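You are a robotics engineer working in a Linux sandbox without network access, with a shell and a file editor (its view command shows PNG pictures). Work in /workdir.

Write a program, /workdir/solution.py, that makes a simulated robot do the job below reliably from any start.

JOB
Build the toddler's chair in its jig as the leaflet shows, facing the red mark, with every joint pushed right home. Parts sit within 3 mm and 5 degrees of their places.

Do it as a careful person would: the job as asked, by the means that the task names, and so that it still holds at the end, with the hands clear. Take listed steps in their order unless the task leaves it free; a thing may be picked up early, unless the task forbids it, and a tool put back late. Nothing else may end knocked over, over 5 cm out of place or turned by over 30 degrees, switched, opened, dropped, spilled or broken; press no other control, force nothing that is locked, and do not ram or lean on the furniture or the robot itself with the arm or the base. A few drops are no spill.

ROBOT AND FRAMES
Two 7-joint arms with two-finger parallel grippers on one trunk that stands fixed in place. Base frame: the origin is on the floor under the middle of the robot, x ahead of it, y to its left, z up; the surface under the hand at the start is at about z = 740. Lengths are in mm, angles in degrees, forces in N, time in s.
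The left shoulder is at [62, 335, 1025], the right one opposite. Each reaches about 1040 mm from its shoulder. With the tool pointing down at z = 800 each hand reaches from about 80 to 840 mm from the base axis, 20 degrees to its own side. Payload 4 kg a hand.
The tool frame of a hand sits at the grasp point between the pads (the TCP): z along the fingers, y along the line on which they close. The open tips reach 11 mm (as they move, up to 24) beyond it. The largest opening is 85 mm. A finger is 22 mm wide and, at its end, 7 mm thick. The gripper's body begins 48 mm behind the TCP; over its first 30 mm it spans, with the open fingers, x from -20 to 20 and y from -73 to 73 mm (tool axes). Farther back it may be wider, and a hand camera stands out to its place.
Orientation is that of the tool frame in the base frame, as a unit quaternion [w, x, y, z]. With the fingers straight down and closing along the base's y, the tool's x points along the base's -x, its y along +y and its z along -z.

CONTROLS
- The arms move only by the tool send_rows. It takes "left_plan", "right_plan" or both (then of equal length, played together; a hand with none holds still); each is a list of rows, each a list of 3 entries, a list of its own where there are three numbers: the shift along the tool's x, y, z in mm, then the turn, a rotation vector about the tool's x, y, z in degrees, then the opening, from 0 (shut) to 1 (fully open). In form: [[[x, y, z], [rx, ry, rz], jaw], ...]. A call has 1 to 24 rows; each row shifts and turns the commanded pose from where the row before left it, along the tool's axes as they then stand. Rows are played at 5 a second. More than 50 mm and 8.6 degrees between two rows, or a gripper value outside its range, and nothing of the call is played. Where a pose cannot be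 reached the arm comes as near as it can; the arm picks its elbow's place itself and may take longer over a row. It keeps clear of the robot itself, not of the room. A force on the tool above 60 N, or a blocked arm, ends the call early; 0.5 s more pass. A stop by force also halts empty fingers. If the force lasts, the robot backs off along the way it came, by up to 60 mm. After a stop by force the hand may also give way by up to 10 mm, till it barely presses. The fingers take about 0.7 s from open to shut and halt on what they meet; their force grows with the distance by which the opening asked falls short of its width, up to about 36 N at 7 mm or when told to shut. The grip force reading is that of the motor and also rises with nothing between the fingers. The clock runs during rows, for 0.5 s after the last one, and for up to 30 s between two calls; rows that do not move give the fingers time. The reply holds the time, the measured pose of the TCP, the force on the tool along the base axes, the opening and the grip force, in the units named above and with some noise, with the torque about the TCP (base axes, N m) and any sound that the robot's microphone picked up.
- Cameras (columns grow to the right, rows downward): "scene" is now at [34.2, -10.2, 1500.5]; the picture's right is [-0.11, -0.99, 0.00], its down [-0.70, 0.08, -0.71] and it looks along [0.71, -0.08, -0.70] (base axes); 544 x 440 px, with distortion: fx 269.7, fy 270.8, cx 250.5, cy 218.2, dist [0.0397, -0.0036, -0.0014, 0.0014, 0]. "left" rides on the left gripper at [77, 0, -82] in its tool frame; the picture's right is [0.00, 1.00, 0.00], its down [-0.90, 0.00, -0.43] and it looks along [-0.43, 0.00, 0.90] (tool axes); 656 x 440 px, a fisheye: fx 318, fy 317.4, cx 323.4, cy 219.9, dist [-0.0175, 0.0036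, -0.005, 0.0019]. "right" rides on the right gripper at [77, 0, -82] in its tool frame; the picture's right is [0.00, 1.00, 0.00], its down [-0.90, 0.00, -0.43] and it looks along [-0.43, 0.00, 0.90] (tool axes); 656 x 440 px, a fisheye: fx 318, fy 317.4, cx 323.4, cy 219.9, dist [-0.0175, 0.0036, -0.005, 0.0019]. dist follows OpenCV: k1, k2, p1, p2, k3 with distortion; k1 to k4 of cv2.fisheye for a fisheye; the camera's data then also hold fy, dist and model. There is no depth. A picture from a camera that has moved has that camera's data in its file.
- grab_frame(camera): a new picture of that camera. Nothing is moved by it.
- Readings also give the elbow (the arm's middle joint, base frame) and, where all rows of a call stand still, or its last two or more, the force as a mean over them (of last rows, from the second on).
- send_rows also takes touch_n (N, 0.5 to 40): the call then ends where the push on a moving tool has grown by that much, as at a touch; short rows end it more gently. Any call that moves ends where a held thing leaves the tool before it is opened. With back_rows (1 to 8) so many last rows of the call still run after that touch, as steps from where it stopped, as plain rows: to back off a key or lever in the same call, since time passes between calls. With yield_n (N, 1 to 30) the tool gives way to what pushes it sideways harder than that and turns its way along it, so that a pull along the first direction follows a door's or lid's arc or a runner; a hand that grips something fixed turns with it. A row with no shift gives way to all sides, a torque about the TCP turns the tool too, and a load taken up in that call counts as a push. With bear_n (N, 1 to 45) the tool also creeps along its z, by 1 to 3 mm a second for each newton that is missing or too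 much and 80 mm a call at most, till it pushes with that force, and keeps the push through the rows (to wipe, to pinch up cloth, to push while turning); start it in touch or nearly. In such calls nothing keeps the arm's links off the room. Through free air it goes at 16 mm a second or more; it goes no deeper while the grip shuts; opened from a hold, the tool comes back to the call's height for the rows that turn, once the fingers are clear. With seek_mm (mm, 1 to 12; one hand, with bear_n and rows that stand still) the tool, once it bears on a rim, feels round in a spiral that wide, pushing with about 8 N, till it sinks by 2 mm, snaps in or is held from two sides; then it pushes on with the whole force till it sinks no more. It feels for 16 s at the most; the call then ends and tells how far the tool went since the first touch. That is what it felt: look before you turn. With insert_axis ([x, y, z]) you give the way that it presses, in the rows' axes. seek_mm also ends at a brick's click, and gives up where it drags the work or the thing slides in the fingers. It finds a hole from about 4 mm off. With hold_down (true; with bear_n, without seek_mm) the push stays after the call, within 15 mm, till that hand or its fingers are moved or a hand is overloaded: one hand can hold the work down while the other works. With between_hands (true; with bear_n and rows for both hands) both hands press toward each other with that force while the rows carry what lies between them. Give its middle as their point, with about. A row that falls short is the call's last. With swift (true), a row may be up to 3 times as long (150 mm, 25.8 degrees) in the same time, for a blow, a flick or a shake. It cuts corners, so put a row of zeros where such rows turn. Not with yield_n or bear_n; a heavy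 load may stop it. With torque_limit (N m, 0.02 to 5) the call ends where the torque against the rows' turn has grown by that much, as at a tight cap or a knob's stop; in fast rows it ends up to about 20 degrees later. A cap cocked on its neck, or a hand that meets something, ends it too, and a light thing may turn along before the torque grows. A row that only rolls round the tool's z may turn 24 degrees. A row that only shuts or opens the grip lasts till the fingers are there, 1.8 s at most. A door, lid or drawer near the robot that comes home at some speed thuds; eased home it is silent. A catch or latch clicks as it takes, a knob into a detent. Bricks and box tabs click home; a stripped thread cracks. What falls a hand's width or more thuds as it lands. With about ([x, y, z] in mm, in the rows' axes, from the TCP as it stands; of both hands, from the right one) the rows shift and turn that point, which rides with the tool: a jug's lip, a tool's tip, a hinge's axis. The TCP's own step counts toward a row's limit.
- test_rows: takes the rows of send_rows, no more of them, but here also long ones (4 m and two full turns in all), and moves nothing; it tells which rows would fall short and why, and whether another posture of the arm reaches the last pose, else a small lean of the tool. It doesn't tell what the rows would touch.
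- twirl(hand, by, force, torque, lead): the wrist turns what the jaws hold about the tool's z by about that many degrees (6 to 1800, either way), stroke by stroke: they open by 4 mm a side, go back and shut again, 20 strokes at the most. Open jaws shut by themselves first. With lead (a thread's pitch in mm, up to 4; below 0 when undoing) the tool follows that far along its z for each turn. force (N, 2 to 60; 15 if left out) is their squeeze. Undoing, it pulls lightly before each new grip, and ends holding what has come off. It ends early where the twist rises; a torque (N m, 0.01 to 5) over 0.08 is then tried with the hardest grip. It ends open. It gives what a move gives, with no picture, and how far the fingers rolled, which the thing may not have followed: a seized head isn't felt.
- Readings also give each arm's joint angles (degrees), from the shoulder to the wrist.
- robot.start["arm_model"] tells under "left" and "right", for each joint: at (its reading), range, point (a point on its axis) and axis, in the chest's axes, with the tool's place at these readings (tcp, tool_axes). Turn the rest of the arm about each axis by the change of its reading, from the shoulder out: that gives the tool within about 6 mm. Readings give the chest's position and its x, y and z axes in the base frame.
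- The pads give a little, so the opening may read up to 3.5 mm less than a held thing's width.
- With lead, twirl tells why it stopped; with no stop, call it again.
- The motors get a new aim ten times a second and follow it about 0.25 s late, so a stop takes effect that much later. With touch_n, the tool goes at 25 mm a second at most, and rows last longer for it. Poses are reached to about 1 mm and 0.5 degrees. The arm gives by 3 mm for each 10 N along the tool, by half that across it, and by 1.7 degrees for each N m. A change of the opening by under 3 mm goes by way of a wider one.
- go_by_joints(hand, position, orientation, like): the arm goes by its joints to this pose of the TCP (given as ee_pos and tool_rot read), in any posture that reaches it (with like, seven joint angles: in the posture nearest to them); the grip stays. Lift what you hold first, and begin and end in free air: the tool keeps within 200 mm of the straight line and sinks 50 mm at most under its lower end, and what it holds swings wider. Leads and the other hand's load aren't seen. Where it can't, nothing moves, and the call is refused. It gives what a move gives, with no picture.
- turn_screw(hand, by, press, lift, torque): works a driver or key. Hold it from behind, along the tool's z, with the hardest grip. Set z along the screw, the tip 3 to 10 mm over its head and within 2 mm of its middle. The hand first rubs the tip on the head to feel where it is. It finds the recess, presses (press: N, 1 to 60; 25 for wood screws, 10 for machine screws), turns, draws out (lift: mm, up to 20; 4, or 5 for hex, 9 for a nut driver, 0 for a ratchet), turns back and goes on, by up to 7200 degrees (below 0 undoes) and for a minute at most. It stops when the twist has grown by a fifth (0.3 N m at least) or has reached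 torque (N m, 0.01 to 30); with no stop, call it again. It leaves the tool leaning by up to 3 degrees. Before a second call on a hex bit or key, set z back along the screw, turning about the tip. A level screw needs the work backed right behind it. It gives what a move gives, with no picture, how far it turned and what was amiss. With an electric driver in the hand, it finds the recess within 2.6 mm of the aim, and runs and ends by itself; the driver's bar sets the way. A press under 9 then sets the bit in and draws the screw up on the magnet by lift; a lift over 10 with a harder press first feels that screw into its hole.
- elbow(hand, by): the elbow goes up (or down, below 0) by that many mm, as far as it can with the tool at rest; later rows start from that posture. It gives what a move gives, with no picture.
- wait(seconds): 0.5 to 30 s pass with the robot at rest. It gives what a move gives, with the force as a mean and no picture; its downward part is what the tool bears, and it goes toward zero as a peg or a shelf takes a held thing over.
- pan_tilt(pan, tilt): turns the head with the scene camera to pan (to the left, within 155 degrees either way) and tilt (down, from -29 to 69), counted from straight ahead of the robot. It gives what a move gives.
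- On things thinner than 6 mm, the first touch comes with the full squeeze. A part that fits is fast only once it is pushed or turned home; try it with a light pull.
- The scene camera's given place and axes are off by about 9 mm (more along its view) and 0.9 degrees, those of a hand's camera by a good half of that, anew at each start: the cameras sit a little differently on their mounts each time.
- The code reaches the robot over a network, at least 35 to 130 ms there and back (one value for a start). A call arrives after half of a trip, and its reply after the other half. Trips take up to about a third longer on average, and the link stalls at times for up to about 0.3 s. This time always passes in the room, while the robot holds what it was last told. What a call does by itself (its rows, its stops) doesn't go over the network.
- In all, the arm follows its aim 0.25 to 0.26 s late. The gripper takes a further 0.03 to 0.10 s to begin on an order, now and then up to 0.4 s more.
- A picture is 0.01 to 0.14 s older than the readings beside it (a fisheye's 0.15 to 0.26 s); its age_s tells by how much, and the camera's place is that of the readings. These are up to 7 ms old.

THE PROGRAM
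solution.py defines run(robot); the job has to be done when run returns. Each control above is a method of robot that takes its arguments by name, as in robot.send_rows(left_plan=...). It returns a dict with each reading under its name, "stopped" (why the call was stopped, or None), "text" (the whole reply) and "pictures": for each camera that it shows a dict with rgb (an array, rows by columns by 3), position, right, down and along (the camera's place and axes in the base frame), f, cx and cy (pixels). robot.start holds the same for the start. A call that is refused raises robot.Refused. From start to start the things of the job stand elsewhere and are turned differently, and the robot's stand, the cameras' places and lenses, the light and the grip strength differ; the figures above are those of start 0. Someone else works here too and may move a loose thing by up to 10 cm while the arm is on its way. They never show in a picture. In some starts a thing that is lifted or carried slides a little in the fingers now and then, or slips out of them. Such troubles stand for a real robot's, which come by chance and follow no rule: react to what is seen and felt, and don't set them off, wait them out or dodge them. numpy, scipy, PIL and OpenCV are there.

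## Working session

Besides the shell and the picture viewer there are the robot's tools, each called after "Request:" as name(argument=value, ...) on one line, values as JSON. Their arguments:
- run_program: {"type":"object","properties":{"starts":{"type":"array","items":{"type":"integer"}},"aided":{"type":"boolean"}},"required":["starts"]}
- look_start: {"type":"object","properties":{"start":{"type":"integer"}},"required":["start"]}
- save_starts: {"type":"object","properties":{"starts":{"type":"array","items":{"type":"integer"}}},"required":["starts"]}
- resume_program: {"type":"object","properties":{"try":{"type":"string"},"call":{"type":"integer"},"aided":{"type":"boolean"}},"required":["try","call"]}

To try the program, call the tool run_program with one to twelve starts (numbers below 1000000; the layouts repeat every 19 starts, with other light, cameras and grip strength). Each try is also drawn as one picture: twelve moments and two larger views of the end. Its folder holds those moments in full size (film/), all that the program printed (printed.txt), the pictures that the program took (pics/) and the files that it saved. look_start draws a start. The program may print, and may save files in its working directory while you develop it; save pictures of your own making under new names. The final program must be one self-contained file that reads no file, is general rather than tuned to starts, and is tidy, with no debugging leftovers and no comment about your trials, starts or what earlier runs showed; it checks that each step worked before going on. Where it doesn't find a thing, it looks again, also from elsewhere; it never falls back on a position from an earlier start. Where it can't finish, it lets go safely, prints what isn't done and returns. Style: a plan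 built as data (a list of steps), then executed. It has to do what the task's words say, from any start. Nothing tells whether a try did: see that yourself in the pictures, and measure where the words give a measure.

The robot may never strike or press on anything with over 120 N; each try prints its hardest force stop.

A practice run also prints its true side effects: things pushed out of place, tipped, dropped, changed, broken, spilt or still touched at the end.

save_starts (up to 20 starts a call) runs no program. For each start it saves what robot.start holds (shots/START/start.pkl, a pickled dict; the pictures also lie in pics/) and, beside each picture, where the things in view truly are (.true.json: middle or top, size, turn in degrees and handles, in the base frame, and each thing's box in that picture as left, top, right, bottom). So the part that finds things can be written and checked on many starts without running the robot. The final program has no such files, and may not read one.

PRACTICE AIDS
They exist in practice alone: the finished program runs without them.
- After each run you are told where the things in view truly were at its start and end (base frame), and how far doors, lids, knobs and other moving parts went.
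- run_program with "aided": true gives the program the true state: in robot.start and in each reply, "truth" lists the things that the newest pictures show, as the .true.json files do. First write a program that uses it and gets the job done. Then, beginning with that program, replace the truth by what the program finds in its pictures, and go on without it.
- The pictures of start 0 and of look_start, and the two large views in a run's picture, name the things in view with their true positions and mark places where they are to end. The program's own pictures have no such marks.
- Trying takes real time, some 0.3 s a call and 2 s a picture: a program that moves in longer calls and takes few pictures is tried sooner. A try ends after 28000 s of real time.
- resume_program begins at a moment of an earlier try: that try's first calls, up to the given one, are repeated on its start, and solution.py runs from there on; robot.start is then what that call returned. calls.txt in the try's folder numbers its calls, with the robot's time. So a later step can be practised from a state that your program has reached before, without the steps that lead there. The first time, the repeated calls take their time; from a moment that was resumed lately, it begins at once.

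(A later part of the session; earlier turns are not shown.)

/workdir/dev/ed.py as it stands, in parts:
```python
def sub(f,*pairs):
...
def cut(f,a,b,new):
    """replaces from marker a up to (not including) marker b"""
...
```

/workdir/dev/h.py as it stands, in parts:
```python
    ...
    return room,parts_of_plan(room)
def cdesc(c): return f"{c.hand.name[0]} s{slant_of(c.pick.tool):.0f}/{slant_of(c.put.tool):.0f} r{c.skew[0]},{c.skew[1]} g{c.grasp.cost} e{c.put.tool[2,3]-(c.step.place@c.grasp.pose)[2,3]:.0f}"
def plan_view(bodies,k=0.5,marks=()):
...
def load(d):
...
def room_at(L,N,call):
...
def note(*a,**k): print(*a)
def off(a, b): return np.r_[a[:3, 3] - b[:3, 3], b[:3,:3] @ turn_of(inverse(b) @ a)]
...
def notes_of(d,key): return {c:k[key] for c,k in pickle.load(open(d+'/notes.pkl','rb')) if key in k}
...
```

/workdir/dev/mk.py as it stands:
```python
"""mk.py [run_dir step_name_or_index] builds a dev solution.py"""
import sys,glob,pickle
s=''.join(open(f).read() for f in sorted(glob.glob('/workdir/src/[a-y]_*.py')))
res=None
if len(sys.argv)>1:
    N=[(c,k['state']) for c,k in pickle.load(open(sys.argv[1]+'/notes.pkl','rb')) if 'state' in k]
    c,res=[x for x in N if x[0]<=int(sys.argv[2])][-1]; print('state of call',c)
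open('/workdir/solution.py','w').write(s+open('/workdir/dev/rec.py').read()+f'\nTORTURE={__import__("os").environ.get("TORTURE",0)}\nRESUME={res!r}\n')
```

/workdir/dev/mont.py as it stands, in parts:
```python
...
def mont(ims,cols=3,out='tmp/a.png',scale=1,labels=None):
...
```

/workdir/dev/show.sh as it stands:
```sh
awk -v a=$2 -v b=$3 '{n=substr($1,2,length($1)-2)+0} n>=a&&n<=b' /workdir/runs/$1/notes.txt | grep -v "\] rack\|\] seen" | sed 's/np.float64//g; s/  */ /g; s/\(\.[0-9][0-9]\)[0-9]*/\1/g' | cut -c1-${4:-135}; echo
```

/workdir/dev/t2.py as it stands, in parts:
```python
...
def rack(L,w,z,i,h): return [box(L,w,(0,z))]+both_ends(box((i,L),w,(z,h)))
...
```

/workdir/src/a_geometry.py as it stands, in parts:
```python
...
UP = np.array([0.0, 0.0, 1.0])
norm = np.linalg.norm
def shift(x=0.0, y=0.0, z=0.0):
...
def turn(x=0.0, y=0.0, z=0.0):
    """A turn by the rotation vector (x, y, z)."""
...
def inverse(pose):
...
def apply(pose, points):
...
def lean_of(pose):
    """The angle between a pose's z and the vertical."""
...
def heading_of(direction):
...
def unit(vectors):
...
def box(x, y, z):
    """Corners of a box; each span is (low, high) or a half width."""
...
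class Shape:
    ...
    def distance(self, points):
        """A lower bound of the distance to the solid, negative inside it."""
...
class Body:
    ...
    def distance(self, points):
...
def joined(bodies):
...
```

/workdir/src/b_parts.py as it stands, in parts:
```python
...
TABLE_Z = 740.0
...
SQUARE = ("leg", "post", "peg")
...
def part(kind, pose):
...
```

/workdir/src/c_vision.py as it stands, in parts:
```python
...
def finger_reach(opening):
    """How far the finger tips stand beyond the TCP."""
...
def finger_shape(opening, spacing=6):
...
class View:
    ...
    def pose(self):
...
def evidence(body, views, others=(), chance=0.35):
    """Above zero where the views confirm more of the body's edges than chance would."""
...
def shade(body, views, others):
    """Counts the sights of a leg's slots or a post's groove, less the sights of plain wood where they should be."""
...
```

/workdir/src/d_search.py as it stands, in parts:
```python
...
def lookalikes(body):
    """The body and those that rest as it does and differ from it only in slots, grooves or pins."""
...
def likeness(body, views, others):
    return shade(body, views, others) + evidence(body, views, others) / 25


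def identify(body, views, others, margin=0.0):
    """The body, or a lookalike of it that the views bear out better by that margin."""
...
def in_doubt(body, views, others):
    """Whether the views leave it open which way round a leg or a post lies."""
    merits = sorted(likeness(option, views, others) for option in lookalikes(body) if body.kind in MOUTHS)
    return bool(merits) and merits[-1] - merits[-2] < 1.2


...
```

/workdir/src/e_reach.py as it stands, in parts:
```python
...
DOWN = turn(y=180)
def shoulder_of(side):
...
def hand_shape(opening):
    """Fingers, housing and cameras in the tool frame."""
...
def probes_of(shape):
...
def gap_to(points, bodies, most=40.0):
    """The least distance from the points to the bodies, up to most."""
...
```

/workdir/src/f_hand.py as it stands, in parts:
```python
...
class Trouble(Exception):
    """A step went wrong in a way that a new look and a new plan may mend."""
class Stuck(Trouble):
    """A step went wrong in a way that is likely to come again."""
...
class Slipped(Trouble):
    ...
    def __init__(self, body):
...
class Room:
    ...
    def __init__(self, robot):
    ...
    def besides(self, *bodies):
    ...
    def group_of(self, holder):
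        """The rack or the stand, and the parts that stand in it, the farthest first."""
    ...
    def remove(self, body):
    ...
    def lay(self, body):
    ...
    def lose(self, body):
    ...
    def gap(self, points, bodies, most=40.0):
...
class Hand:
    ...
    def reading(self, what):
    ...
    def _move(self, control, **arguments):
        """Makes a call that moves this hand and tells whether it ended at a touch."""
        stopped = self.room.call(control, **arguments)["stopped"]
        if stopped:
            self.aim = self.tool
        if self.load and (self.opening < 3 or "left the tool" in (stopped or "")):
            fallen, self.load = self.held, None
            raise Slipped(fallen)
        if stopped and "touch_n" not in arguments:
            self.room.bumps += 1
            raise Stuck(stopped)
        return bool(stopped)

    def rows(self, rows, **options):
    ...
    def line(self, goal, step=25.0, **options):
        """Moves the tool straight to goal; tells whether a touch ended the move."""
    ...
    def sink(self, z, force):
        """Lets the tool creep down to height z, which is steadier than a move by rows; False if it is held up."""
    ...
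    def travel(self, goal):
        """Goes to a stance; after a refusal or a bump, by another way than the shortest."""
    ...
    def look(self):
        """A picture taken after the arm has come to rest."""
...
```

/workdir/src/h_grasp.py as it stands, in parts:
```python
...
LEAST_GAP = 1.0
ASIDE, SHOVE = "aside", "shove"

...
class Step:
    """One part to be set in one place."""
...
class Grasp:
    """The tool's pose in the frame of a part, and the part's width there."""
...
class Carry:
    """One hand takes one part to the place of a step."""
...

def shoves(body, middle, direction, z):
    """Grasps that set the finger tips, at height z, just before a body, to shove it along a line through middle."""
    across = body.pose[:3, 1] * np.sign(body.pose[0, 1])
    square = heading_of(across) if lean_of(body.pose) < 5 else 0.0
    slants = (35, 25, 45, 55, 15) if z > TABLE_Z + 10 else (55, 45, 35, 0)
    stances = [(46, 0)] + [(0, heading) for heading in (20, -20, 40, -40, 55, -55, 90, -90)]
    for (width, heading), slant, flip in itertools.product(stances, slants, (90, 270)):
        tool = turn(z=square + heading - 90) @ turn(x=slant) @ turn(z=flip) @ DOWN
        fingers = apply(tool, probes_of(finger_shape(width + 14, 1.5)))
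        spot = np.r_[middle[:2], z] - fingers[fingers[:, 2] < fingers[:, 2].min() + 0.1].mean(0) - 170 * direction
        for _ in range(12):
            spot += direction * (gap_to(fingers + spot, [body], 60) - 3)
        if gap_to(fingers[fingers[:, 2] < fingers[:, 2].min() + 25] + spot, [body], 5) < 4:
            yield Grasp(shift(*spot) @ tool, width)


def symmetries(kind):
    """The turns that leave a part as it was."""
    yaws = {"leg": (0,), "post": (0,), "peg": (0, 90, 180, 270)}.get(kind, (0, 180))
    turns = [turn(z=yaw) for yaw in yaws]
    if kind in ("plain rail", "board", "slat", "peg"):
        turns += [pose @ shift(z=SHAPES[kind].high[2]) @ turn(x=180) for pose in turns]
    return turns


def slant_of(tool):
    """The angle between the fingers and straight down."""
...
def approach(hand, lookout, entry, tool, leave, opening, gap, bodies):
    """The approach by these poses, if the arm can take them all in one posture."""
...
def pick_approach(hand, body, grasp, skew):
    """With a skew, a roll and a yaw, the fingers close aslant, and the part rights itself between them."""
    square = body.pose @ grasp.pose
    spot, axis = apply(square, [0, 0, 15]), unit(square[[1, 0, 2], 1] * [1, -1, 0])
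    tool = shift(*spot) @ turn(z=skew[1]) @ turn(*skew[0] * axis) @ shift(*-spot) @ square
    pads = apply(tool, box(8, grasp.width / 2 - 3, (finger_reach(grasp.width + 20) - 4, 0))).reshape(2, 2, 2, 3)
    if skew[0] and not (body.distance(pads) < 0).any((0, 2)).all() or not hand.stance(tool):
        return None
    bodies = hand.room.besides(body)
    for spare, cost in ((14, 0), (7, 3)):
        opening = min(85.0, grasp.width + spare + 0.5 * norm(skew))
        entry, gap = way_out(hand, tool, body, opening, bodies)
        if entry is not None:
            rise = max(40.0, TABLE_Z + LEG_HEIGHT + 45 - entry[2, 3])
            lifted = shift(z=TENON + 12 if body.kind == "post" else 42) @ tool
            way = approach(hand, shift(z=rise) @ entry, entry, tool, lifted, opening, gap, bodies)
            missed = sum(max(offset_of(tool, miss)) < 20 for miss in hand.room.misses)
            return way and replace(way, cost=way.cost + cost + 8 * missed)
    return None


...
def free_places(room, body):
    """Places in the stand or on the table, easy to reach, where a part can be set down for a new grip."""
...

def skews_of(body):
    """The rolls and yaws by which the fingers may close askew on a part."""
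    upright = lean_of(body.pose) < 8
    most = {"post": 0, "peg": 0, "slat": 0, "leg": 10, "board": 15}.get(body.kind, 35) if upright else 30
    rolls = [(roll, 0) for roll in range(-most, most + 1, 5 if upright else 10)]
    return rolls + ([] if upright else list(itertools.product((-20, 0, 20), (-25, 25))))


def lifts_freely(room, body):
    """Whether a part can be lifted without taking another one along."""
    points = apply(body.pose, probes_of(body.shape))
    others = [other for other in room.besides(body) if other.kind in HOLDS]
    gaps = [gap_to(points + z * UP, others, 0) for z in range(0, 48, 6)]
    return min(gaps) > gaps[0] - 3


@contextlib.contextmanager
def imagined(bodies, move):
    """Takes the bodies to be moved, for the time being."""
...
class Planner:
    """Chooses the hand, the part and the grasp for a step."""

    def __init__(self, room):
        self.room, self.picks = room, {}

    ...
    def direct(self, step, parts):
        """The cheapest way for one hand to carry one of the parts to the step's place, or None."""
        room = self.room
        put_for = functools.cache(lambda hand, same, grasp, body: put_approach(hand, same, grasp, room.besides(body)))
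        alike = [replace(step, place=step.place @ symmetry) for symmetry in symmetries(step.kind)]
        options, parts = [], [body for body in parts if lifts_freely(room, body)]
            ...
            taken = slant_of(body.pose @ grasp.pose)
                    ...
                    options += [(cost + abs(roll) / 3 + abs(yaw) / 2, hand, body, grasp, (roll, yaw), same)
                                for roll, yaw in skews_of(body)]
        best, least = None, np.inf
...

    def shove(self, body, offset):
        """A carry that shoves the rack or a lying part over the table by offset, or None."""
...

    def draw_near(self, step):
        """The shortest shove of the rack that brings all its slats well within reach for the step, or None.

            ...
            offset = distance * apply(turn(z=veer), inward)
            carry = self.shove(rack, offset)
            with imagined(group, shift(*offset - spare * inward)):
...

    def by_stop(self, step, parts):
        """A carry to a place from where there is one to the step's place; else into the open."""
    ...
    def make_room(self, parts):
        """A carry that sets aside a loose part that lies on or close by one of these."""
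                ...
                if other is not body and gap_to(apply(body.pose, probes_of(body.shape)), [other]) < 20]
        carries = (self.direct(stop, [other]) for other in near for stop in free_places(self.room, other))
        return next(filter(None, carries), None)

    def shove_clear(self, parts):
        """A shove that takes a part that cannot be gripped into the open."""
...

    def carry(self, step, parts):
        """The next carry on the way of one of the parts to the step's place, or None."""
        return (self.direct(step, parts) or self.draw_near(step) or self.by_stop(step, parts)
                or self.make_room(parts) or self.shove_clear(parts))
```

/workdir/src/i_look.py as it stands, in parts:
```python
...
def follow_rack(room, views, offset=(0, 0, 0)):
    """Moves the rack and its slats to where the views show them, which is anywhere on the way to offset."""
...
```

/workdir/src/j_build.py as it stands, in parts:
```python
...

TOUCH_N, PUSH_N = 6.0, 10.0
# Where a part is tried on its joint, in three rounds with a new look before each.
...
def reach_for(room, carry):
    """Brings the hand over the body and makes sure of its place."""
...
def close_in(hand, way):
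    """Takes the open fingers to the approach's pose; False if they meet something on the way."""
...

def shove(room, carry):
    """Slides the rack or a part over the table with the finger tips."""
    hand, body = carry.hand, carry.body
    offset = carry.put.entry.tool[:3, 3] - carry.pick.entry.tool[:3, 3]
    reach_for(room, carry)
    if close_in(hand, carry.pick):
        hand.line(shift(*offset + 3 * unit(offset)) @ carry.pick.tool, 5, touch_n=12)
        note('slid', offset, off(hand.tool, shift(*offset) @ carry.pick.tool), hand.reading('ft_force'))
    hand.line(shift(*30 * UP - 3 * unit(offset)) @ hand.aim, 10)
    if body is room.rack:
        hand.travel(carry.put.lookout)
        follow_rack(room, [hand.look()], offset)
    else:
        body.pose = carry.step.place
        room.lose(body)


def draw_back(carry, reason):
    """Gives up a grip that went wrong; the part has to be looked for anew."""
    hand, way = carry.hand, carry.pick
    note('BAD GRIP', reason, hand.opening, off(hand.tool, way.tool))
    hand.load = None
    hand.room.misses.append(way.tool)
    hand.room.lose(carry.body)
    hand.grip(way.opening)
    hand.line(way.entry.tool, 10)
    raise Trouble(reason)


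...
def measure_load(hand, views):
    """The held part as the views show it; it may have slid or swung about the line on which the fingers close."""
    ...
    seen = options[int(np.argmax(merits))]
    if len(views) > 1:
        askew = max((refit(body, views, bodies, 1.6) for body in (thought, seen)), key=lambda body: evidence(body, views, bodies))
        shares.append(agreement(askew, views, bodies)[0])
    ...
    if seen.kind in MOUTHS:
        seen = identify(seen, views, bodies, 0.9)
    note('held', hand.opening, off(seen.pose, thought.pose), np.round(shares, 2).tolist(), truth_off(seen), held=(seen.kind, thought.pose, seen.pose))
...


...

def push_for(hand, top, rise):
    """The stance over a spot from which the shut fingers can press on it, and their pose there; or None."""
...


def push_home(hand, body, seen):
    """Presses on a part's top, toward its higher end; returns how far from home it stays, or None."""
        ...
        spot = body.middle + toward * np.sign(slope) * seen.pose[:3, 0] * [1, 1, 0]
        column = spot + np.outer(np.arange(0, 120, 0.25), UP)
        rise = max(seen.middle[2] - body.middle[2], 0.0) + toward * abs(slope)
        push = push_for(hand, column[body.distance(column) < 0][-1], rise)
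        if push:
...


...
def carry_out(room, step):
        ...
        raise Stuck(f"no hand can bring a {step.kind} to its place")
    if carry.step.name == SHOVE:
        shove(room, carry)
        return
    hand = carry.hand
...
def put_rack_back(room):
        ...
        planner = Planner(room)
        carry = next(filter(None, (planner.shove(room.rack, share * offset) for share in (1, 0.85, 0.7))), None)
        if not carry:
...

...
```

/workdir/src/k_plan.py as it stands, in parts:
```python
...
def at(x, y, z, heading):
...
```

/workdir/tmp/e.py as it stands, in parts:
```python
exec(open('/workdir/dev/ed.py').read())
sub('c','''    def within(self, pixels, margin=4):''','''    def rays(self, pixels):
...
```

```bash
cd /workdir; export OMP_NUM_THREADS=1; python - <<'E'
exec(open('dev/ed.py').read())
cut('h','def shoves(','def symmetries(','''def shoves(slat, middle, direction):
    """Grasps that set the finger tips just before a slat, to shove its rack along a line through middle."""
    square = heading_of(slat.pose[:3, 1] * np.sign(slat.pose[0, 1]))
    stances = [(46, 0)] + [(0, heading) for heading in (20, -20, 40, -40, 55, -55, 90, -90)]
    for (width, heading), slant, flip in itertools.product(stances, (35, 25, 45, 55, 15), (90, 270)):
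        tool = turn(z=square + heading - 90) @ turn(x=slant) @ turn(z=flip) @ DOWN
        fingers = apply(tool, probes_of(finger_shape(width + 14, 1.5)))
        spot = middle - fingers[fingers[:, 2] < fingers[:, 2].min() + 0.1].mean(0) - 170 * direction
        for _ in range(12):
            spot += direction * (gap_to(fingers + spot, [slat], 60) - 3)
        if gap_to(fingers[fingers[:, 2] < fingers[:, 2].min() + 25] + spot, [slat], 5) < 4:
            yield Grasp(shift(*spot) @ tool, width)


def presses(hand, body, spot, slants, headings, yaws):
    """Tool poses whose shut finger tips touch a body's top over a spot; at heading 0 they lean toward the shoulder."""
    column = spot + np.outer(np.arange(-60, 120, 0.25), UP)
    inward = turn(z=heading_of(shoulder_of(hand.side) - spot))
    for top, slant, heading, yaw in itertools.product(column[body.distance(column) < 0][-1:], slants, headings, yaws):
        tool = inward @ turn(z=heading) @ turn(y=slant) @ turn(z=yaw) @ DOWN
        tips = apply(tool, box(11, 7, (finger_reach(0),) * 2))
        lowest = tips[tips[:, 2] < tips[:, 2].min() + 2]
        yield shift(*top - [*lowest.mean(0)[:2], tips[:, 2].min()]) @ tool


''')
cut('h','    def shove(self, body, offset):','    def draw_near(','''    def slide(self, name, hand, body, pick, offset):
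        """A carry in which the fingers go on from pick by offset and so move a body over the table, or None."""
        others, move = self.room.besides(*self.room.group_of(body)), shift(*offset)
        probes = apply(pick.tool, probes_of(hand_shape(round(pick.opening))))
        way = (share * offset + z * UP for share in np.linspace(1, 0, 12) for z in (0, 25))
        if hand.stance(move @ pick.tool) and all(gap_to(probes + by, others, 5) > 2 for by in way):
            poses = (move @ pose for pose in (pick.lookout.tool, pick.entry.tool, pick.tool, pick.entry.tool))
            put = approach(hand, *poses, pick.opening, 10, others)
            if put and abs(put.entry.joints - pick.entry.joints).max() < 70:
                return Carry(hand, body, None, (0, 0), pick, Step(name, body.kind, move @ body.pose, 0), put)
        return None

    def shove_rack(self, offset):
        """A carry that shoves the rack over the table by offset, or None."""
        room, group = self.room, self.room.group_of(self.room.rack)
        whole, middle = joined(group), np.r_[room.rack.middle[:2], group[-1].middle[2] if group[1:] else TABLE_Z + 3]
        if slides_freely(whole, offset, room.besides(*group)):
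            for grasp, hand in itertools.product(shoves(group[-1], middle, unit(offset)), room.hands):
                pick = pick_approach(hand, whole, grasp, (0, 0))
                if carry := pick and self.slide(SHOVE, hand, room.rack, pick, offset):
                    return carry
        return None

''')
cut('h','    def shove_clear(self','    def carry(self','''    def drag_clear(self, body):
        """A carry that drags a lying part into the open, with the finger tips pressed on its top; or None."""
        room, others, whole = self.room, self.room.besides(body), joined([body])
        length = body.pose[:3, 2 * (body.kind in SQUARE)] * body.shape.radius
        if whole.shape.low[2] > TABLE_Z + 45 or abs(unit(length)[2]) > 0.7:
            return None
        picks = []
        for share, hand in itertools.product((0, 0.4, -0.4, 0.8, -0.8), room.hands):
            spot = body.middle + share * length
            for tool in presses(hand, body, spot, range(10, 80, 15), range(-90, 91, 30), range(0, 360, 90)):
                if pick := pick_approach(hand, whole, Grasp(shift(z=4) @ tool, -85), (0, 0)):
                    picks.append((pick.cost + 6 * abs(share) + slant_of(tool) / 15, hand, pick))
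        picks.sort(key=lambda option: option[0])
        offsets = [apply(turn(z=heading), [way, 0, 0]) for way in (50, 100, 160) for heading in range(0, 360, 10)]
        for offset in sorted(offsets, key=lambda by: norm(by) / 20 - openness(room, whole.at(shift(*by)), others)):
            if slides_freely(body, offset, others) and whole.shape.low[0] + offset[0] > room.jig.middle[0] - 150:
                if carry := first(self.slide(DRAG, hand, body, pick, offset) for _, hand, pick in picks):
                    return carry
        return None

''')
sub('h','ASIDE, SHOVE = "aside", "shove"','ASIDE, SHOVE, DRAG = "aside", "shove", "drag"',
'opening = min(85.0, grasp.width + spare + 0.5 * norm(skew))','opening = float(np.clip(grasp.width + spare + 0.5 * norm(skew), 0, 85))',
'self.shove(rack, offset)','self.shove_rack(offset)','or self.shove_clear(parts))','or first(map(self.drag_clear, parts)))',
'''        carries = (self.direct(stop, [other]) for other in near for stop in free_places(self.room, other))
        return next(filter(None, carries), None)''','''        return first(self.direct(stop, [other]) for other in near for stop in free_places(self.room, other))''',
'''@contextlib.contextmanager
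def imagined''','''def slides_freely(body, offset, others):
    points = apply(body.pose, probes_of(body.shape)) + 2 * UP
    gaps = [gap_to(points + share * offset, others, 5) for share in np.linspace(0, 1, 12)]
    return min(gaps) > min(gaps[0], 4) - 1.5


def openness(room, body, others):
    """How easy it is for a hand to get at a part that lies there."""
    beyond, aside, _ = body.middle - room.jig.middle
    hard_to_reach = max(0.0, body.middle[0] - 650) + max(0.0, abs(aside) - 420) + max(0.0, 220 - abs(aside)) * (beyond > 0)
    return gap_to(apply(body.pose, probes_of(body.shape)), others, 60) - hard_to_reach / 3


def first(options):
    return next(filter(None, options), None)


@contextlib.contextmanager
def imagined''','''    for (width, heading), slant, flip in itertools.product(stances, (35, 25, 45, 55, 15), (90, 270)):''','''    slants = (35, 25, 45, 55, 15) if body.kind == "slat" else (55, 45, 35, 0)
    for (width, heading), slant, flip in itertools.product(stances, slants, (90, 270)):''',
'def shoves(slat, middle','def shoves(body, middle','just before a slat, to shove its rack along','just before the rack or a slat in it, to shove along',
'heading_of(slat.pose[:3, 1] * np.sign(slat.pose[0, 1]))','heading_of(body.pose[:3, 1] * np.sign(body.pose[0, 1]))','spot, [slat], 60)','spot, [body], 60)','spot, [slat], 5)','spot, [body], 5)')
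cut('j','def shove(room','def draw_back(','''def shove(room, carry):
    """Slides the rack over the table with the finger tips."""
    hand, offset = carry.hand, (carry.put.tool - carry.pick.tool)[:3, 3]
    reach_for(room, carry)
    if close_in(hand, carry.pick):
        hand.line(shift(*offset + 3 * unit(offset)) @ carry.pick.tool, 5, touch_n=12)
        note('slid', offset, off(hand.tool, shift(*offset) @ carry.pick.tool), hand.reading('ft_force'))
    hand.line(shift(*30 * UP - 3 * unit(offset)) @ hand.aim, 10)
    hand.travel(carry.put.lookout)
    follow_rack(room, [hand.look()], offset)


def drag(room, carry):
    """Presses the finger tips on a lying part and draws it along, for as long as they stay on it."""
    hand, offset = carry.hand, (carry.put.tool - carry.pick.tool)[:3, 3]
    reach_for(room, carry)
    close_in(hand, carry.pick)
    floor, stages = carry.pick.tool[2, 3] - 11, int(norm(offset) / 30) + 1
    hand.sink(floor - 2, DRAG_N)
    for _ in range(stages):
        if hand.tool[2, 3] > floor and norm(hand.reading("ft_force")) < 3 * DRAG_N:
            hand.line(shift(*offset / stages) @ hand.aim, 5, bear_n=DRAG_N, insert_axis=(-hand.aim[2, :3]).tolist())
            carry.body.pose = shift(*offset / stages) @ carry.body.pose
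    room.lose(carry.body)
    hand.line(shift(z=30) @ hand.aim, 10)


''')
cut('j','def push_for(','def push_home(','''def push_for(hand, body, spot, rise):
    """The stance over a spot from which the shut fingers can press on a body, and their pose there; or None."""
    room, probes, options = hand.room, probes_of(hand_shape(0)), []
    for tool in presses(hand, body, spot, range(0, 60, 10), (0, -25, 25), range(0, 360, 30)):
        stance = hand.stance(shift(z=rise + 14) @ tool)
        gaps = (room.gap(apply(tool, probes) + z * UP, room.bodies, 8) for z in np.arange(6, rise + 20, 12))
        if stance and hand.stance(shift(z=-14) @ tool) and all(gap > 4 for gap in gaps):
            options.append((slant_of(tool) + abs(stance.joints - hand.joints).max() / 4, stance, tool))
    return min(options, key=lambda option: option[0])[1:] if options else None


''')
sub('j','''        column = spot + np.outer(np.arange(0, 120, 0.25), UP)
''','','push_for(hand, column[body.distance(column) < 0][-1], rise)','push_for(hand, body, spot, rise)','TOUCH_N, PUSH_N = 6.0, 10.0','TOUCH_N, DRAG_N, PUSH_N = 6.0, 7.0, 10.0',
'''    if carry.step.name == SHOVE:
        shove(room, carry)
''','''    if carry.step.name in (SHOVE, DRAG):
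        (shove if carry.step.name == SHOVE else drag)(room, carry)
''','next(filter(None, (planner.shove(room.rack, share * offset) for share in (1, 0.85, 0.7))), None)','first(planner.shove_rack(share * offset) for share in (1, 0.85, 0.7))')
E
cat > dev/t34.py <<'E'
exec(open('dev/h.py').read())
for d,c,name in (('029_start44',949,'top rail'),('029_start42',1095,'highest slat'),('028_start36',382,'front rail')):
    L,V,N=load('runs/'+d); room,steps=room_at(L,N,c); st=[s for s in steps if s.name==name][0]
    for k,p in [s for cc,s in N if cc<=c][-1]['lost']: room.lay(part(k,np.array(p)))
    if '36' in d: room.remove([b for b in room.loose if b.kind=='top rail'][0])
    for i in range(4):
        t=time.time(); k=Planner(room).carry(st,[b for b in room.loose if b.kind==st.kind])
        print(d,c,k and (k.body.kind,k.step.name,k.step.place[:3,3]-k.body.pose[:3,3],k.pick.tool[:3,3]-k.body.middle,k.hand.name,round(slant_of(k.pick.tool))),round(time.time()-t))
        if not k or k.step.name==name: break
        k.body.pose=k.step.place
E
python dev/t34.py; sed -i 's/ g{c.grasp.cost} e{c.put.tool\[2,3\]-(c.step.place@c.grasp.pose)\[2,3\]:.0f}"/" + (f" g{c.grasp.cost} e{c.put.tool[2,3]-(c.step.place@c.grasp.pose)[2,3]:.0f}" if c.grasp else str((c.put.tool-c.pick.tool)[:3,3]))/' dev/rec.py dev/h.py; grep -n "def cdesc" dev/rec.py
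```

```text
029_start44 949 ('top rail', 'drag', array([-157.57,   27.78,    0.  ]), array([ 2.66, -0.25, 40.9 ]), 'left', 10) 4
029_start44 949 ('top rail', 'top rail', array([  44.17, -329.11,  286.89]), array([ 0.  , -0.  , 12.55]), 'left', 0) 2
029_start42 1095 ('slat', 'drag', array([  0., 100.,   0.]), array([-0.19, 81.59, 30.86]), 'left', 40) 11
029_start42 1095 ('slat', 'highest slat', array([ -85.55, -106.93,  293.77]), array([-2.21, 46.71, 26.76]), 'left', 45) 4
028_start36 382 ('plain rail', 'drag', array([-32.14, -38.3 ,   0.  ]), array([ 5.51, -3.66, 47.59]), 'left', 10) 10
028_start36 382 ('plain rail', 'front rail', array([-329.14, -241.71,  113.83]), array([-1.44, -0.2 , 12.48]), 'left', 0) 0
38:def cdesc(c): return f"{c.hand.name[0]} s{slant_of(c.pick.tool):.0f}/{slant_of(c.put.tool):.0f} r{c.skew[0]},{c.skew[1]}" + (f" g{c.grasp.cost} e{c.put.tool[2,3]-(c.step.place@c.grasp.pose)[2,3]:.0f}" if c.grasp else str((c.put.tool-c.pick.tool)[:3,3]))
```

```bash
cd /workdir; export OMP_NUM_THREADS=1; python - <<'E'
exec(open('dev/ed.py').read())
sub('h','def drag_clear(self, body):','def drag_clear(self, body, gain):','''that drags a lying part into the open, with the finger tips pressed on its top; or None.''','''that drags a lying part to a place that is more open by gain, with the finger tips on its top.''',
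'''        for offset in sorted(offsets, key=lambda by: norm(by) / 20 - openness(room, whole.at(shift(*by)), others)):
            if slides_freely(body, offset, others) and whole.shape.low[0] + offset[0] > room.jig.middle[0] - 150:
''','''        gains = [openness(room, whole.at(shift(*by)), others) - openness(room, whole, others) - norm(by) / 20 for by in offsets]
        for more, offset in sorted(zip(gains, offsets), key=lambda option: -option[0]):
            on_table = whole.shape.low[0] + offset[0] > room.jig.middle[0] - 150
            if more > gain and on_table and slides_freely(body, offset, others):
''','''                or self.make_room(parts) or first(map(self.drag_clear, parts)))''','''                or first(self.drag_clear(body, 10) for body in parts) or self.make_room(parts)
                or first(self.drag_clear(body, -40) for body in parts))''')
sub('f','''        if stopped and "touch_n" not in arguments:
            self.room.bumps += 1
            raise Stuck(stopped)''','''        if stopped and "touch_n" not in arguments:
            if "left the tool" in stopped:
                raise Trouble(stopped)
            self.room.bumps += 1
            raise Stuck(stopped)''')
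E
sh dev/show.sh 029_start45 632 850 140 | grep -v "in False"; sh dev/show.sh 029_start43 270 292 140;  sh dev/show.sh 029_start42 144 182 140
```

```text
[632] let fall post [685.6 -80.3 966.5]
[632] TROUBLE left post: the post slipped out of the fingers 
[632] == search post [685.6 -80.3 838.5]
[646] FOUND post [ 592. -173. 754.] [-93.7 -92.7 -84.5] lean 90 [0.71, 907.57] true [ 0. -0. -0.] tilt 90
[646] == left post [ 689.7 -330.3 844.5] r s37/37 r0,0 g0 e0
[660] held 28.2 [ 0. 1.6 -0.3 0.7 -0. 0. ] [0.62, 0.69, 0.7, 0.69] true [-0.2 -0.9 1.3] tilt 0
[667] in True [-0.1 -0.1 -0.1 0.2 0. -0.2] 0.0 (0, 0)
[673] placed [-0. -1.2 -0. 0. 0. -0.1] [0.62, 0.64] true [ 0.2 -0.8 -0.1] tilt 0
[673] == aside [ 592. -173. 754.] r s30/67 r-20,25 g4 e0
[689] held 29.2 [ 0.5 42.3 18.1 17.8 -0.1 0. ] [0.16, 0.16, 0.32, 0.21] true [ 6.9 -16.1 -15. ] tilt 4
[689] held 29.2 [ 0.5 42.3 18.1 17.8 -0.1 0. ] [0.16, 0.16, 0.32, 0.21] true [ 6.9 -16.1 -15. ] tilt 4
[689] TROUBLE right post: the post has slid too far in the fingers 
[695] held 29.2 [ 0.3 -1. -1. -0. -0.7 -0.4] [0.37, 0.41, 0.43, 0.43] true [ 9.8 -5.5 -17.9] tilt 73
[700] held 28.8 [ -5. -9.4 -21.7 3.3 6.2 -4.2] [0.27, 0.3, 0.32, 0.32, 0.43] true [14.3 -3.3 -9. ] tilt 73
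[707] in True [-0.7 0.3 -1.6 -0. -0. -0.1] 0.0 (0, 0)
[709] == aside [ 499.8 -225.1 754. ] r s36/60 r20,0 g4 e0
[716] DOUBT post 0 1
[716] TROUBLE right post: the parts do not lie as they were last seen 
[716] == aside [ 502.7 -222.4 754. ] r s36/60 r20,0 g4 e0
[730] held 29.6 [ -0.4 -26. -11.8 -7.8 0.1 -0. ] [0.18, 0.2, 0.43, 0.4] true [-5.1 12.2 -1.5] tilt 1
[730] held 29.6 [ -0.4 -26. -11.8 -7.8 0.1 -0. ] [0.18, 0.2, 0.43, 0.4] true [-5.1 12.2 -1.5] tilt 1
[758] held 29.6 [ 0.9 0.1 -0. 0. -0.2 0. ] [0.4, 0.4, 0.43, 0.43] true [-5.6 14.2 0. ] tilt 9
[758] held 29.6 [ 0.9 0.1 -0. 0. -0.2 0. ] [0.4, 0.4, 0.43, 0.43] true [-5.6 14.2 0. ] tilt 9
[780] in True [-1.8 1.7 2.4 -0.2 -0. 0.1] 0.0 (1.3, -1.3)
[786] placed [ 3.6 2.7 7.4 3.6 -1. -3.1] [0.08, 0.16] true [-86.7 130.3 -90.5] tilt 90
[789] placed [ 6.2 -13.6 2.1 -2.9 7.5 176.4] [0.06, 0.12] true [-86.7 130.3 -90.5] tilt 90
[792] placed [ 0.1 0.8 -0. 0. 0. 90. ] [0.06, 0.1] true [-86.7 130.3 -90.5] tilt 90
[792] TROUBLE right post: the post is not where it was put 
[792] == search post [ 689.7 -330.3 844.5]
[804] FOUND post [ 603.4 -200.3 754. ] [-86.3 130.1 -90.5] lean 90 [0.78, 849.64] true [-0.4 0.3 -0. ] tilt 90
[804] == aside [ 603.4 -200.3 754. ] r s31/60 r-10,0 g7 e0
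[818] held 28.8 [ 2.5 -0.1 1.1 0. -1.1 0. ] [0.47, 0.47, 0.44, 0.45] true [ 0.5 -1.5 -1.4] tilt 2
[818] held 28.8 [ 2.5 -0.1 1.1 0. -1.1 0. ] [0.47, 0.47, 0.44, 0.45] true [ 0.5 -1.5 -1.4] tilt 2
[825] in True [-0.1 -0.1 0.9 -0.2 -0.1 -0.1] 0.0 (0, 0)
[831] placed [-0.6 -1.1 0. 0. 0.1 0.4] [0.7, 0.83] true [ 0.3 -0.7 -0.5] tilt 0
[831] == right post [ 689.7 -330.3 844.5] r s8/7 r0,0 g0 e0
[838] DOUBT post 0 1
[847] held 27.9 [-0.3 0.2 0.1 0.1 0.1 -0.1] [0.6, 0.6, 0.61, 0.61] true [-0. -0.1 0.1] tilt 0
[850] let fall post [ 620.6 7.1 1014. ]
[850] TROUBLE right post: the post slipped out of the fingers 
[850] == search post [ 620.6 7.1 1002. ]

[273] placed [-0.1 -0. 0.2 -0.1 0. -0.1] [0.74, 0.77] true [-0.6 -0. 0.7] tilt 0
[273] == front middle board [680.2 437.3 748. ] l s0/0 r0,0 g1.5 e9
[279] BAD GRIP the fingers met something on their way to the board 70.3 [ 0.3 -0.6 5.2 0.1 0.1 0.1]
[280] TROUBLE front middle board: the fingers met something on their way to the board 
[280] == search board [679.8 437.5 748. ]

[144] let fall leg [ 594.4 -380.2 990.8]
[144] TROUBLE back right leg: the leg slipped out of the fingers 
[144] == search leg [ 594.4 -380.2 820.8]
[158] FOUND leg [ 684.2 -380.3 759. ] [ 89.8 -0.1 -61.8] lean 90 [0.74, 512.75] true [-0.2 -0.7 -0. ] tilt 90
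[158] NOT THERE plain rail [ 563.5 -292.5 757. ] [0.18, 519.36]
[158] FOUND plain rail [ 544.7 -284.4 757. ] [-18.8 8.1 0. ] lean 180 [0.75, 497.21] true [ 0.3 -0.6 -0. ] tilt 0
[158] == aside [ 505.7 -267.8 759. ] r s48/45 r-20,0 g7 e0
[164] DOUBT leg 0 1
[177] held 39.4 [ 1.1 -0.3 -0.9 0. -1.5 0. ] [0.28, 0.28, 0.36, 0.36] true [-3.6 2.3 -0.1] tilt 1
[181] held 39.4 [-3.6 2.6 -0.8 0.4 0.1 -9.6] [0.31, 0.33, 0.34, 0.34, 0.75] true [-0.7 -0.1 -0.3] tilt 1
[181] TROUBLE back right leg: the leg has slid too far in the fingers 
```

```bash
cd /workdir; for f in runs/02[0-9]*/notes.txt; do awk -v f=$f '/\] == /{p=($0 ~ / r-?[1-9][0-9]*,/); if(p) l=$0} p&&/\] held|BAD GRIP/{print substr(f,6,11), l, "|", $0; p=0}' $f; done | sed 's/\[[0-9]*\] //g; s/np.float64//g; s/  */ /g; s/== //; s/\[[-0-9. ]*\] \([lr]\) s/\1 s/; s/\[0\.[0-9]*, .*\] true/true/' | cut -c1-140 | head -40
```

```text
020_start0/ middle slat r s23/22 r-5,0 g2 e0 | held 7.5 [ 0.1 -0.8 -11.9 -5.6 -0. -0. ] [0.42, 0.53, 0.6, 0.59] 
020_start0/ highest slat r s25/22 r-10,0 g0 e0 | held 8.1 [ 0. -0.2 -1.4 -0.4 0. -0.2] [0.55, 0.58, 0.65, 0.64] 
020_start0/ top rail l s39/38 r10,0 g2 e0 | held 24.2 [ 0.2 -1.4 0.7 -2. -0. -0.2] [0.46, 0.5, 0.52, 0.51] 
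020_start14 front rail r s5/0 r5,0 g0 e0 | held 18.0 [-0. -0. 0.5 -0.1 -0. -0.1] true [ 0.6 -0.9 0.1] tilt 0
020_start14 right rail r s21/15 r15,0 g6 e0 | held 18.3 [-0.6 0.3 -1.2 0. 0.8 0.5] true [-0.4 -0.3 -0.4] tilt 4
020_start14 front board l s4/0 r5,0 g0 e13 | held 56.6 [ 0.1 -0.1 -1.1 -0.6 0. 0.1] true [0. 1.2 1.4] tilt 3
020_start14 middle slat r s47/45 r-15,0 g0 e18 | held 8.0 [ 0.1 1.6 7. 4.1 -0.1 0. ] [0.56, 0.63, 0.6, 0.69] 
020_start3/ right rail r s16/15 r5,0 g0 e0 | held 18.0 [-0. 0.1 -0. 0.1 -0.1 0.1] true [ 0.2 -0.5 0.5] tilt 0
020_start3/ front board l s5/0 r5,0 g1.5 e9 | held 56.5 [-0.5 -0.1 -1.8 -0.5 0.1 0.2] true [-0. -0. 1.3] tilt 5
020_start3/ lowest slat r s60/52 r35,0 g2 e76 | held 7.9 [-0.3 -0. -2.2 -0. -0. 0.2] [0.65, 0.65, 0.42, 0.58] 
021_start3/ aside l s15/0 r-15,0 g0 e0 | held 23.8 [-0.1 0.3 -1.4 0.6 -0. 0. ] [0.83, 0.79, 0.85, 0.79] 
022_start1/ right rail r s16/15 r5,0 g2 e0 | held 18.0 [-0.4 -0.1 0.5 -0. 0.4 -0.2] true [-0.1 -0.1 0.2] tilt 1
022_start14 front right leg r s5/0 r5,0 g0 e0 | held 37.9 [-1.1 -0.5 -0.2 -0.3 0.6 -0. ] true [-0.1 0. -0.9] tilt 0
022_start14 front rail r s5/0 r5,0 g0 e0 | held 17.8 [-0. -0.1 0.2 -0.3 -0. 0. ] true [-0.1 1.3 0. ] tilt 1
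022_start14 right rail r s21/15 r15,0 g6 e0 | held 18.2 [-0.5 0.1 -0.6 0. 0.5 0.6] true [ 0.5 0.7 -1.4] tilt 4
022_start14 right post r s10/90 r-10,0 g6 e0 | held 27.8 [-0.2 0.8 -0.8 0.7 0.3 0. ] true [ 0. -1.1 1.9] tilt 1
022_start14 aside l s15/0 r-15,0 g0 e0 | held 23.7 [-0.1 0.1 0.2 0.1 -0. -0.1] [0.81, 0.81, 0.82, 0.82] 
022_start4/ front right leg r s5/0 r5,0 g2 e0 | held 38.0 [-0.5 -0.5 0.5 -0.3 0.3 0. ] true [ 0. -0.3 0.3] tilt 0
022_start5/ front right leg r s10/0 r10,0 g2 e0 | held 38.2 [-0.8 1.2 0.3 0.4 0.3 0. ] true [-0.2 0.6 -1. ] tilt 1
022_start5/ back board l s5/0 r-5,0 g1.5 e9 | held 56.3 [ 0.4 0. -1.2 -0. -0. -0.2] true [-0.6 -0.3 0.4] tilt 5
022_start6/ left rail r s16/15 r5,0 g4 e0 | held 18.0 [ 0.1 0.2 -0. 0.1 0.4 -0. ] true [ 0.2 -0.7 -0.3] tilt 0
022_start6/ right rail r s40/37 r15,0 g2 e0 | held 18.3 [ 0.3 0.1 0.7 0. -0.4 0.1] true [-1. -0.3 0.3] tilt 0
022_start6/ top rail l s38/38 r5,0 g2 e0 | held 24.2 [ 0.3 0.2 -0.7 0.3 -0.1 -0.3] [0.78, 0.54, 0.51, 0.41] 
022_start8/ back left leg r s27/90 r-20,0 g4 e0 | held 41.3 [ 0.4 -39. 12.7 -21.6 -0.1 0.3] true [ 2.4 15.7 -9.4] tilt 4
022_start9/ front right leg r s5/0 r5,0 g0 e0 | held 37.8 [-3.3 0.1 -2.7 -0.1 1.9 -0.1] true [-0.1 -0.5 -0.8] tilt 2
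022_start9/ right rail r s25/0 r25,0 g2 e0 | held 17.9 [ 0.1 0.3 0.6 -0. 0.1 -0. ] true [ 0.7 -0.5 -1.1] tilt 0
023_start10 left rail l s21/90 r-20,0 g2 e0 | BAD GRIP True 57.9 [-1.8 0.7 11.7 -0.1 0.1 -0. ]
023_start13 back right leg r s36/60 r-20,0 g4 e0 | held 38.6 [-2.6 -0.1 -1.3 0. 1.3 0. ] true [28.9 -0.1 10.7] tilt 24
023_start13 front left leg l s42/60 r30,0 g6 e0 | BAD GRIP False 14.7 [-0.6 0.6 -0.4 -0.1 -0.1 0.2]
023_start13 front left leg l s21/82 r-20,-25 g7 e0 | held 39.7 [-0.9 -6.4 -1.8 0.2 0.7 -0. ] true [-2.5 2.1 0.7] tilt 179
023_start15 left rail r s16/15 r-5,0 g2 e0 | held 18.1 [ 0.1 -0. -0.5 0.1 -0.3 -0.1] true [ 0.1 -0. 0.6] tilt 0
023_start15 right rail r s25/15 r-20,0 g4 e0 | held 17.8 [ 0. -0.3 0.7 0.1 -0.2 -0. ] true [-0.1 0.6 0.2] tilt 0
023_start7/ back rail l s42/15 r-20,0 g0 e0 | held 18.2 [ 0.2 -0.6 0.8 2.2 -0. -0.2] true [-0.2 -0.8 0.1] tilt 3
026_start5/ back board l s5/0 r-5,0 g1.5 e9 | held 56.7 [ 0.5 -0.1 -0.8 -0.3 -0. 0.1] true [-0.8 -0.2 0.9] tilt 5
026_start8/ right rail r s23/22 r-5,0 g0 e0 | held 17.8 [ 0.1 0.1 0.5 0. 0.2 -0.1] true [ 0.2 -0.3 -0.8] tilt 0
027_start19 top rail l s39/38 r10,0 g2 e0 | held 23.8 [ 0.4 -0.2 2.2 -0.2 -0. -0.3] [0.78, 0.77, 0.83, 0.81] 
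027_start20 right rail r s16/15 r5,0 g4 e0 | held 18.4 [-0.1 -0. 1.1 0.1 0.2 0.3] true [ 0.9 0.1 -0.6] tilt 2
027_start20 top rail l s31/30 r10,0 g1 e0 | held 24.2 [ 0.1 -0. 0.7 0.1 -0. -0.3] [0.7, 0.7, 0.71, 0.71] 
027_start22 front board l s5/0 r-5,0 g1.5 e9 | held 56.5 [-0.7 0.3 0.3 0.7 0.1 -0.1] true [0.2 0.5 0.7] tilt 5
027_start22 aside l s15/0 r15,0 g0 e0 | held 24.0 [ 0.5 0.1 0.6 0.3 0.1 -0.2] [0.87, 0.78, 0.87, 0.79] 
```

```bash
cd /workdir; export OMP_NUM_THREADS=1; python - <<'E'
exec(open('dev/ed.py').read())
cut('h','def skews_of(','def lifts_freely(','''def skews_of(body, daring):
    """The rolls and yaws by which the fingers may close askew on a part; only a narrow one is sure to right itself."""
    if lean_of(body.pose) > 8:
        return list(itertools.product(range(-30, 31, 10) if daring else (0,), (0, -25, 25)))
    most = {"post": 0, "peg": 0, "slat": 0, "leg": 10, "board": 15 if daring else 5}.get(body.kind, 35)
    return [(roll, 0) for roll in range(-most, most + 1, 5)]


''')
sub('h','''    def __init__(self, room):
        self.room, self.picks = room, {}''','''    def __init__(self, room, daring=False):
        self.room, self.daring, self.picks = room, daring, {}''','in skews_of(body)]','in skews_of(body, self.daring)]')
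cut('h','    def carry(self',None,'''    def carry(self, step, parts):
        """The next carry on the way of one of the parts to the step's place, or None."""
        daring = Planner(self.room, daring=True)
        return (self.direct(step, parts) or self.draw_near(step) or self.by_stop(step, parts)
                or first(self.drag_clear(body, 10) for body in parts)
                or daring.direct(step, parts) or daring.by_stop(step, parts) or daring.make_room(parts)
                or first(self.drag_clear(body, -40) for body in parts))


''')
sub('h','''    if lean_of(body.pose) > 8:
        return list''','''    if abs(body.pose[2, 2]) < 0.99:
        return list''')
sub('j','''    if len(views) > 1:
        askew''','''    if len(views) > 1 or max(shares) < 0.45:
        askew''')
E
cat > dev/t36.py <<'E'
exec(open('dev/h.py').read())
def truth_off(b):
    t=min([t for t in TR if b.kind.split()[0] in t['name']],key=lambda t:norm(t['centre']-b.middle)); return f"true {t['centre']-b.middle} tilt {t['tilt']} {lean_of(b.pose):.0f} yaw {t['yaw']} {heading_of(b.pose[:3,0]):.0f}"
for d,c in (('029_start45',689),('029_start45',730),('029_start45',818),('029_start42',177)):
    L,V,N=load('runs/'+d); room,steps=room_at(L,N,c); k,p,s=notes_of('runs/'+d,'held')[c]
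    v=V[c]; h=[h for h in room.hands if h.name==v.hand][0]; h.load=part(k,inverse(h.tool)@p); TR=v.truth
    measure_load(h,[v])
E
python dev/t36.py
```

```text
held 29.2 [  14.44   -1.29   -1.17    6.79    2.19 -168.7 ] [0.16, 0.16, 0.32, 0.21, 0.64] true [ 0.02  0.06 -0.2 ] tilt 4 5 yaw -167.0 11
held 29.6 [ -0.37 -26.05 -11.83  -7.81   0.14  -0.03] [0.18, 0.2, 0.43, 0.4, 0.43] true [-5.07 12.17 -1.47] tilt 1 8 yaw 160.0 -180
held 28.8 [ 2.55 -0.08  1.09  0.   -1.1   0.04] [0.47, 0.47, 0.44, 0.45] true [ 0.46 -1.55 -1.41] tilt 2 1 yaw 95.0 90
held 39.4 [-3.62  2.65 -0.7   0.46  0.14 -9.35] [0.28, 0.28, 0.36, 0.36, 0.76] true [-0.66 -0.06 -0.27] tilt 1 0 yaw 80.0 81
```

```bash
cd /workdir; export OMP_NUM_THREADS=1; cat >> dev/t36.py <<'E'
    s=measure_load(h,[v]); print([(round(shade(x,[v],room.bodies),1),round(evidence(x,[v],room.bodies)/25,1)) for x in lookalikes(s)]); mont([v.rgb,V[max(x for x in V if x<c)].rgb],2); break
E
python dev/t36.py | tail -1
```

```text
[(np.float64(0.0), np.float64(6.0)), (np.float64(-1.0), np.float64(2.9)), (0.0, np.float64(4.9)), (0.0, np.float64(5.2))]
```

View /workdir/tmp/a.png

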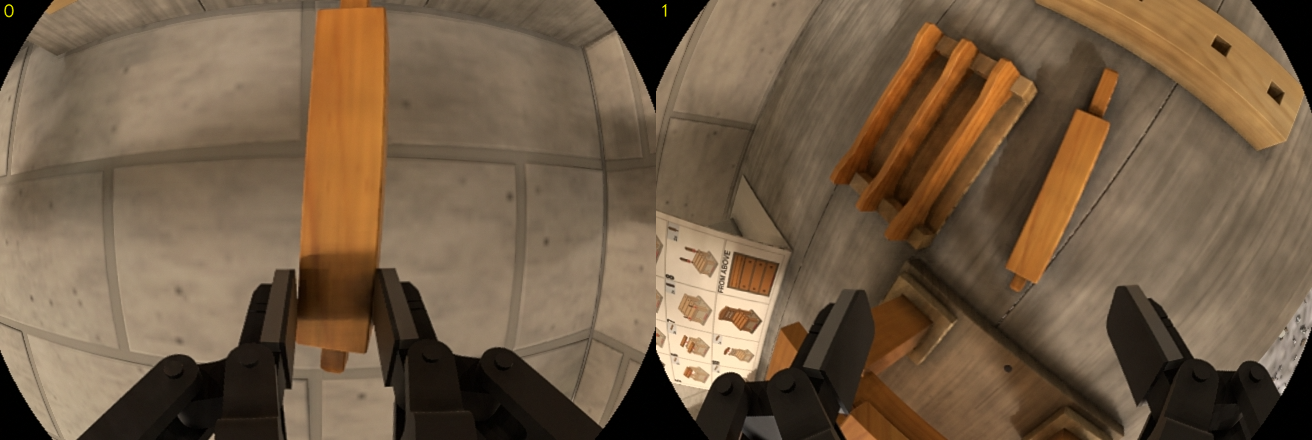

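```bash
cd /workdir; export OMP_NUM_THREADS=1; python - <<'E'
exec(open('dev/ed.py').read())
sub('d','''    return shade(body, views, others) + evidence(body, views, others) / 25''','''    """The edges of a post's groove are easily taken for its outline, so they count for little."""
    return shade(body, views, others) + evidence(body, views, others) / (150 if body.kind == "post" else 25)''','merits[-2] < 1.2','merits[-2] < (0.8 if body.kind == "post" else 1.2)')
sub('j','identify(seen, views, bodies, 0.9)','identify(seen, views, bodies, 1.3)')
E
python dev/t30.py; TORTURE=0.22 python dev/mk.py
```

```text
runs/027_start19 h461p:-0.0>1
runs/027_start20
runs/027_start22 h453p:-0.0>1
runs/027_start26 h453p:-0.1>1 h477p:-0.0>1
runs/027_start28 sp:0.9
runs/027_start29 h446p:-0.0>1
runs/028_start21 sp:1.1 F607p:0.0
runs/028_start23 sp:1.1
runs/028_start30 sp:-1.9>3 F603p:0.1
runs/028_start31 F146l:0.3
runs/028_start35 sp:-0.4>3 h144l:-0.1>3 h198l:-0.1>1 p156l:-1.4>3 F128l:1.1
runs/028_start36 sp:-0.8>1 F149l:0.9
```

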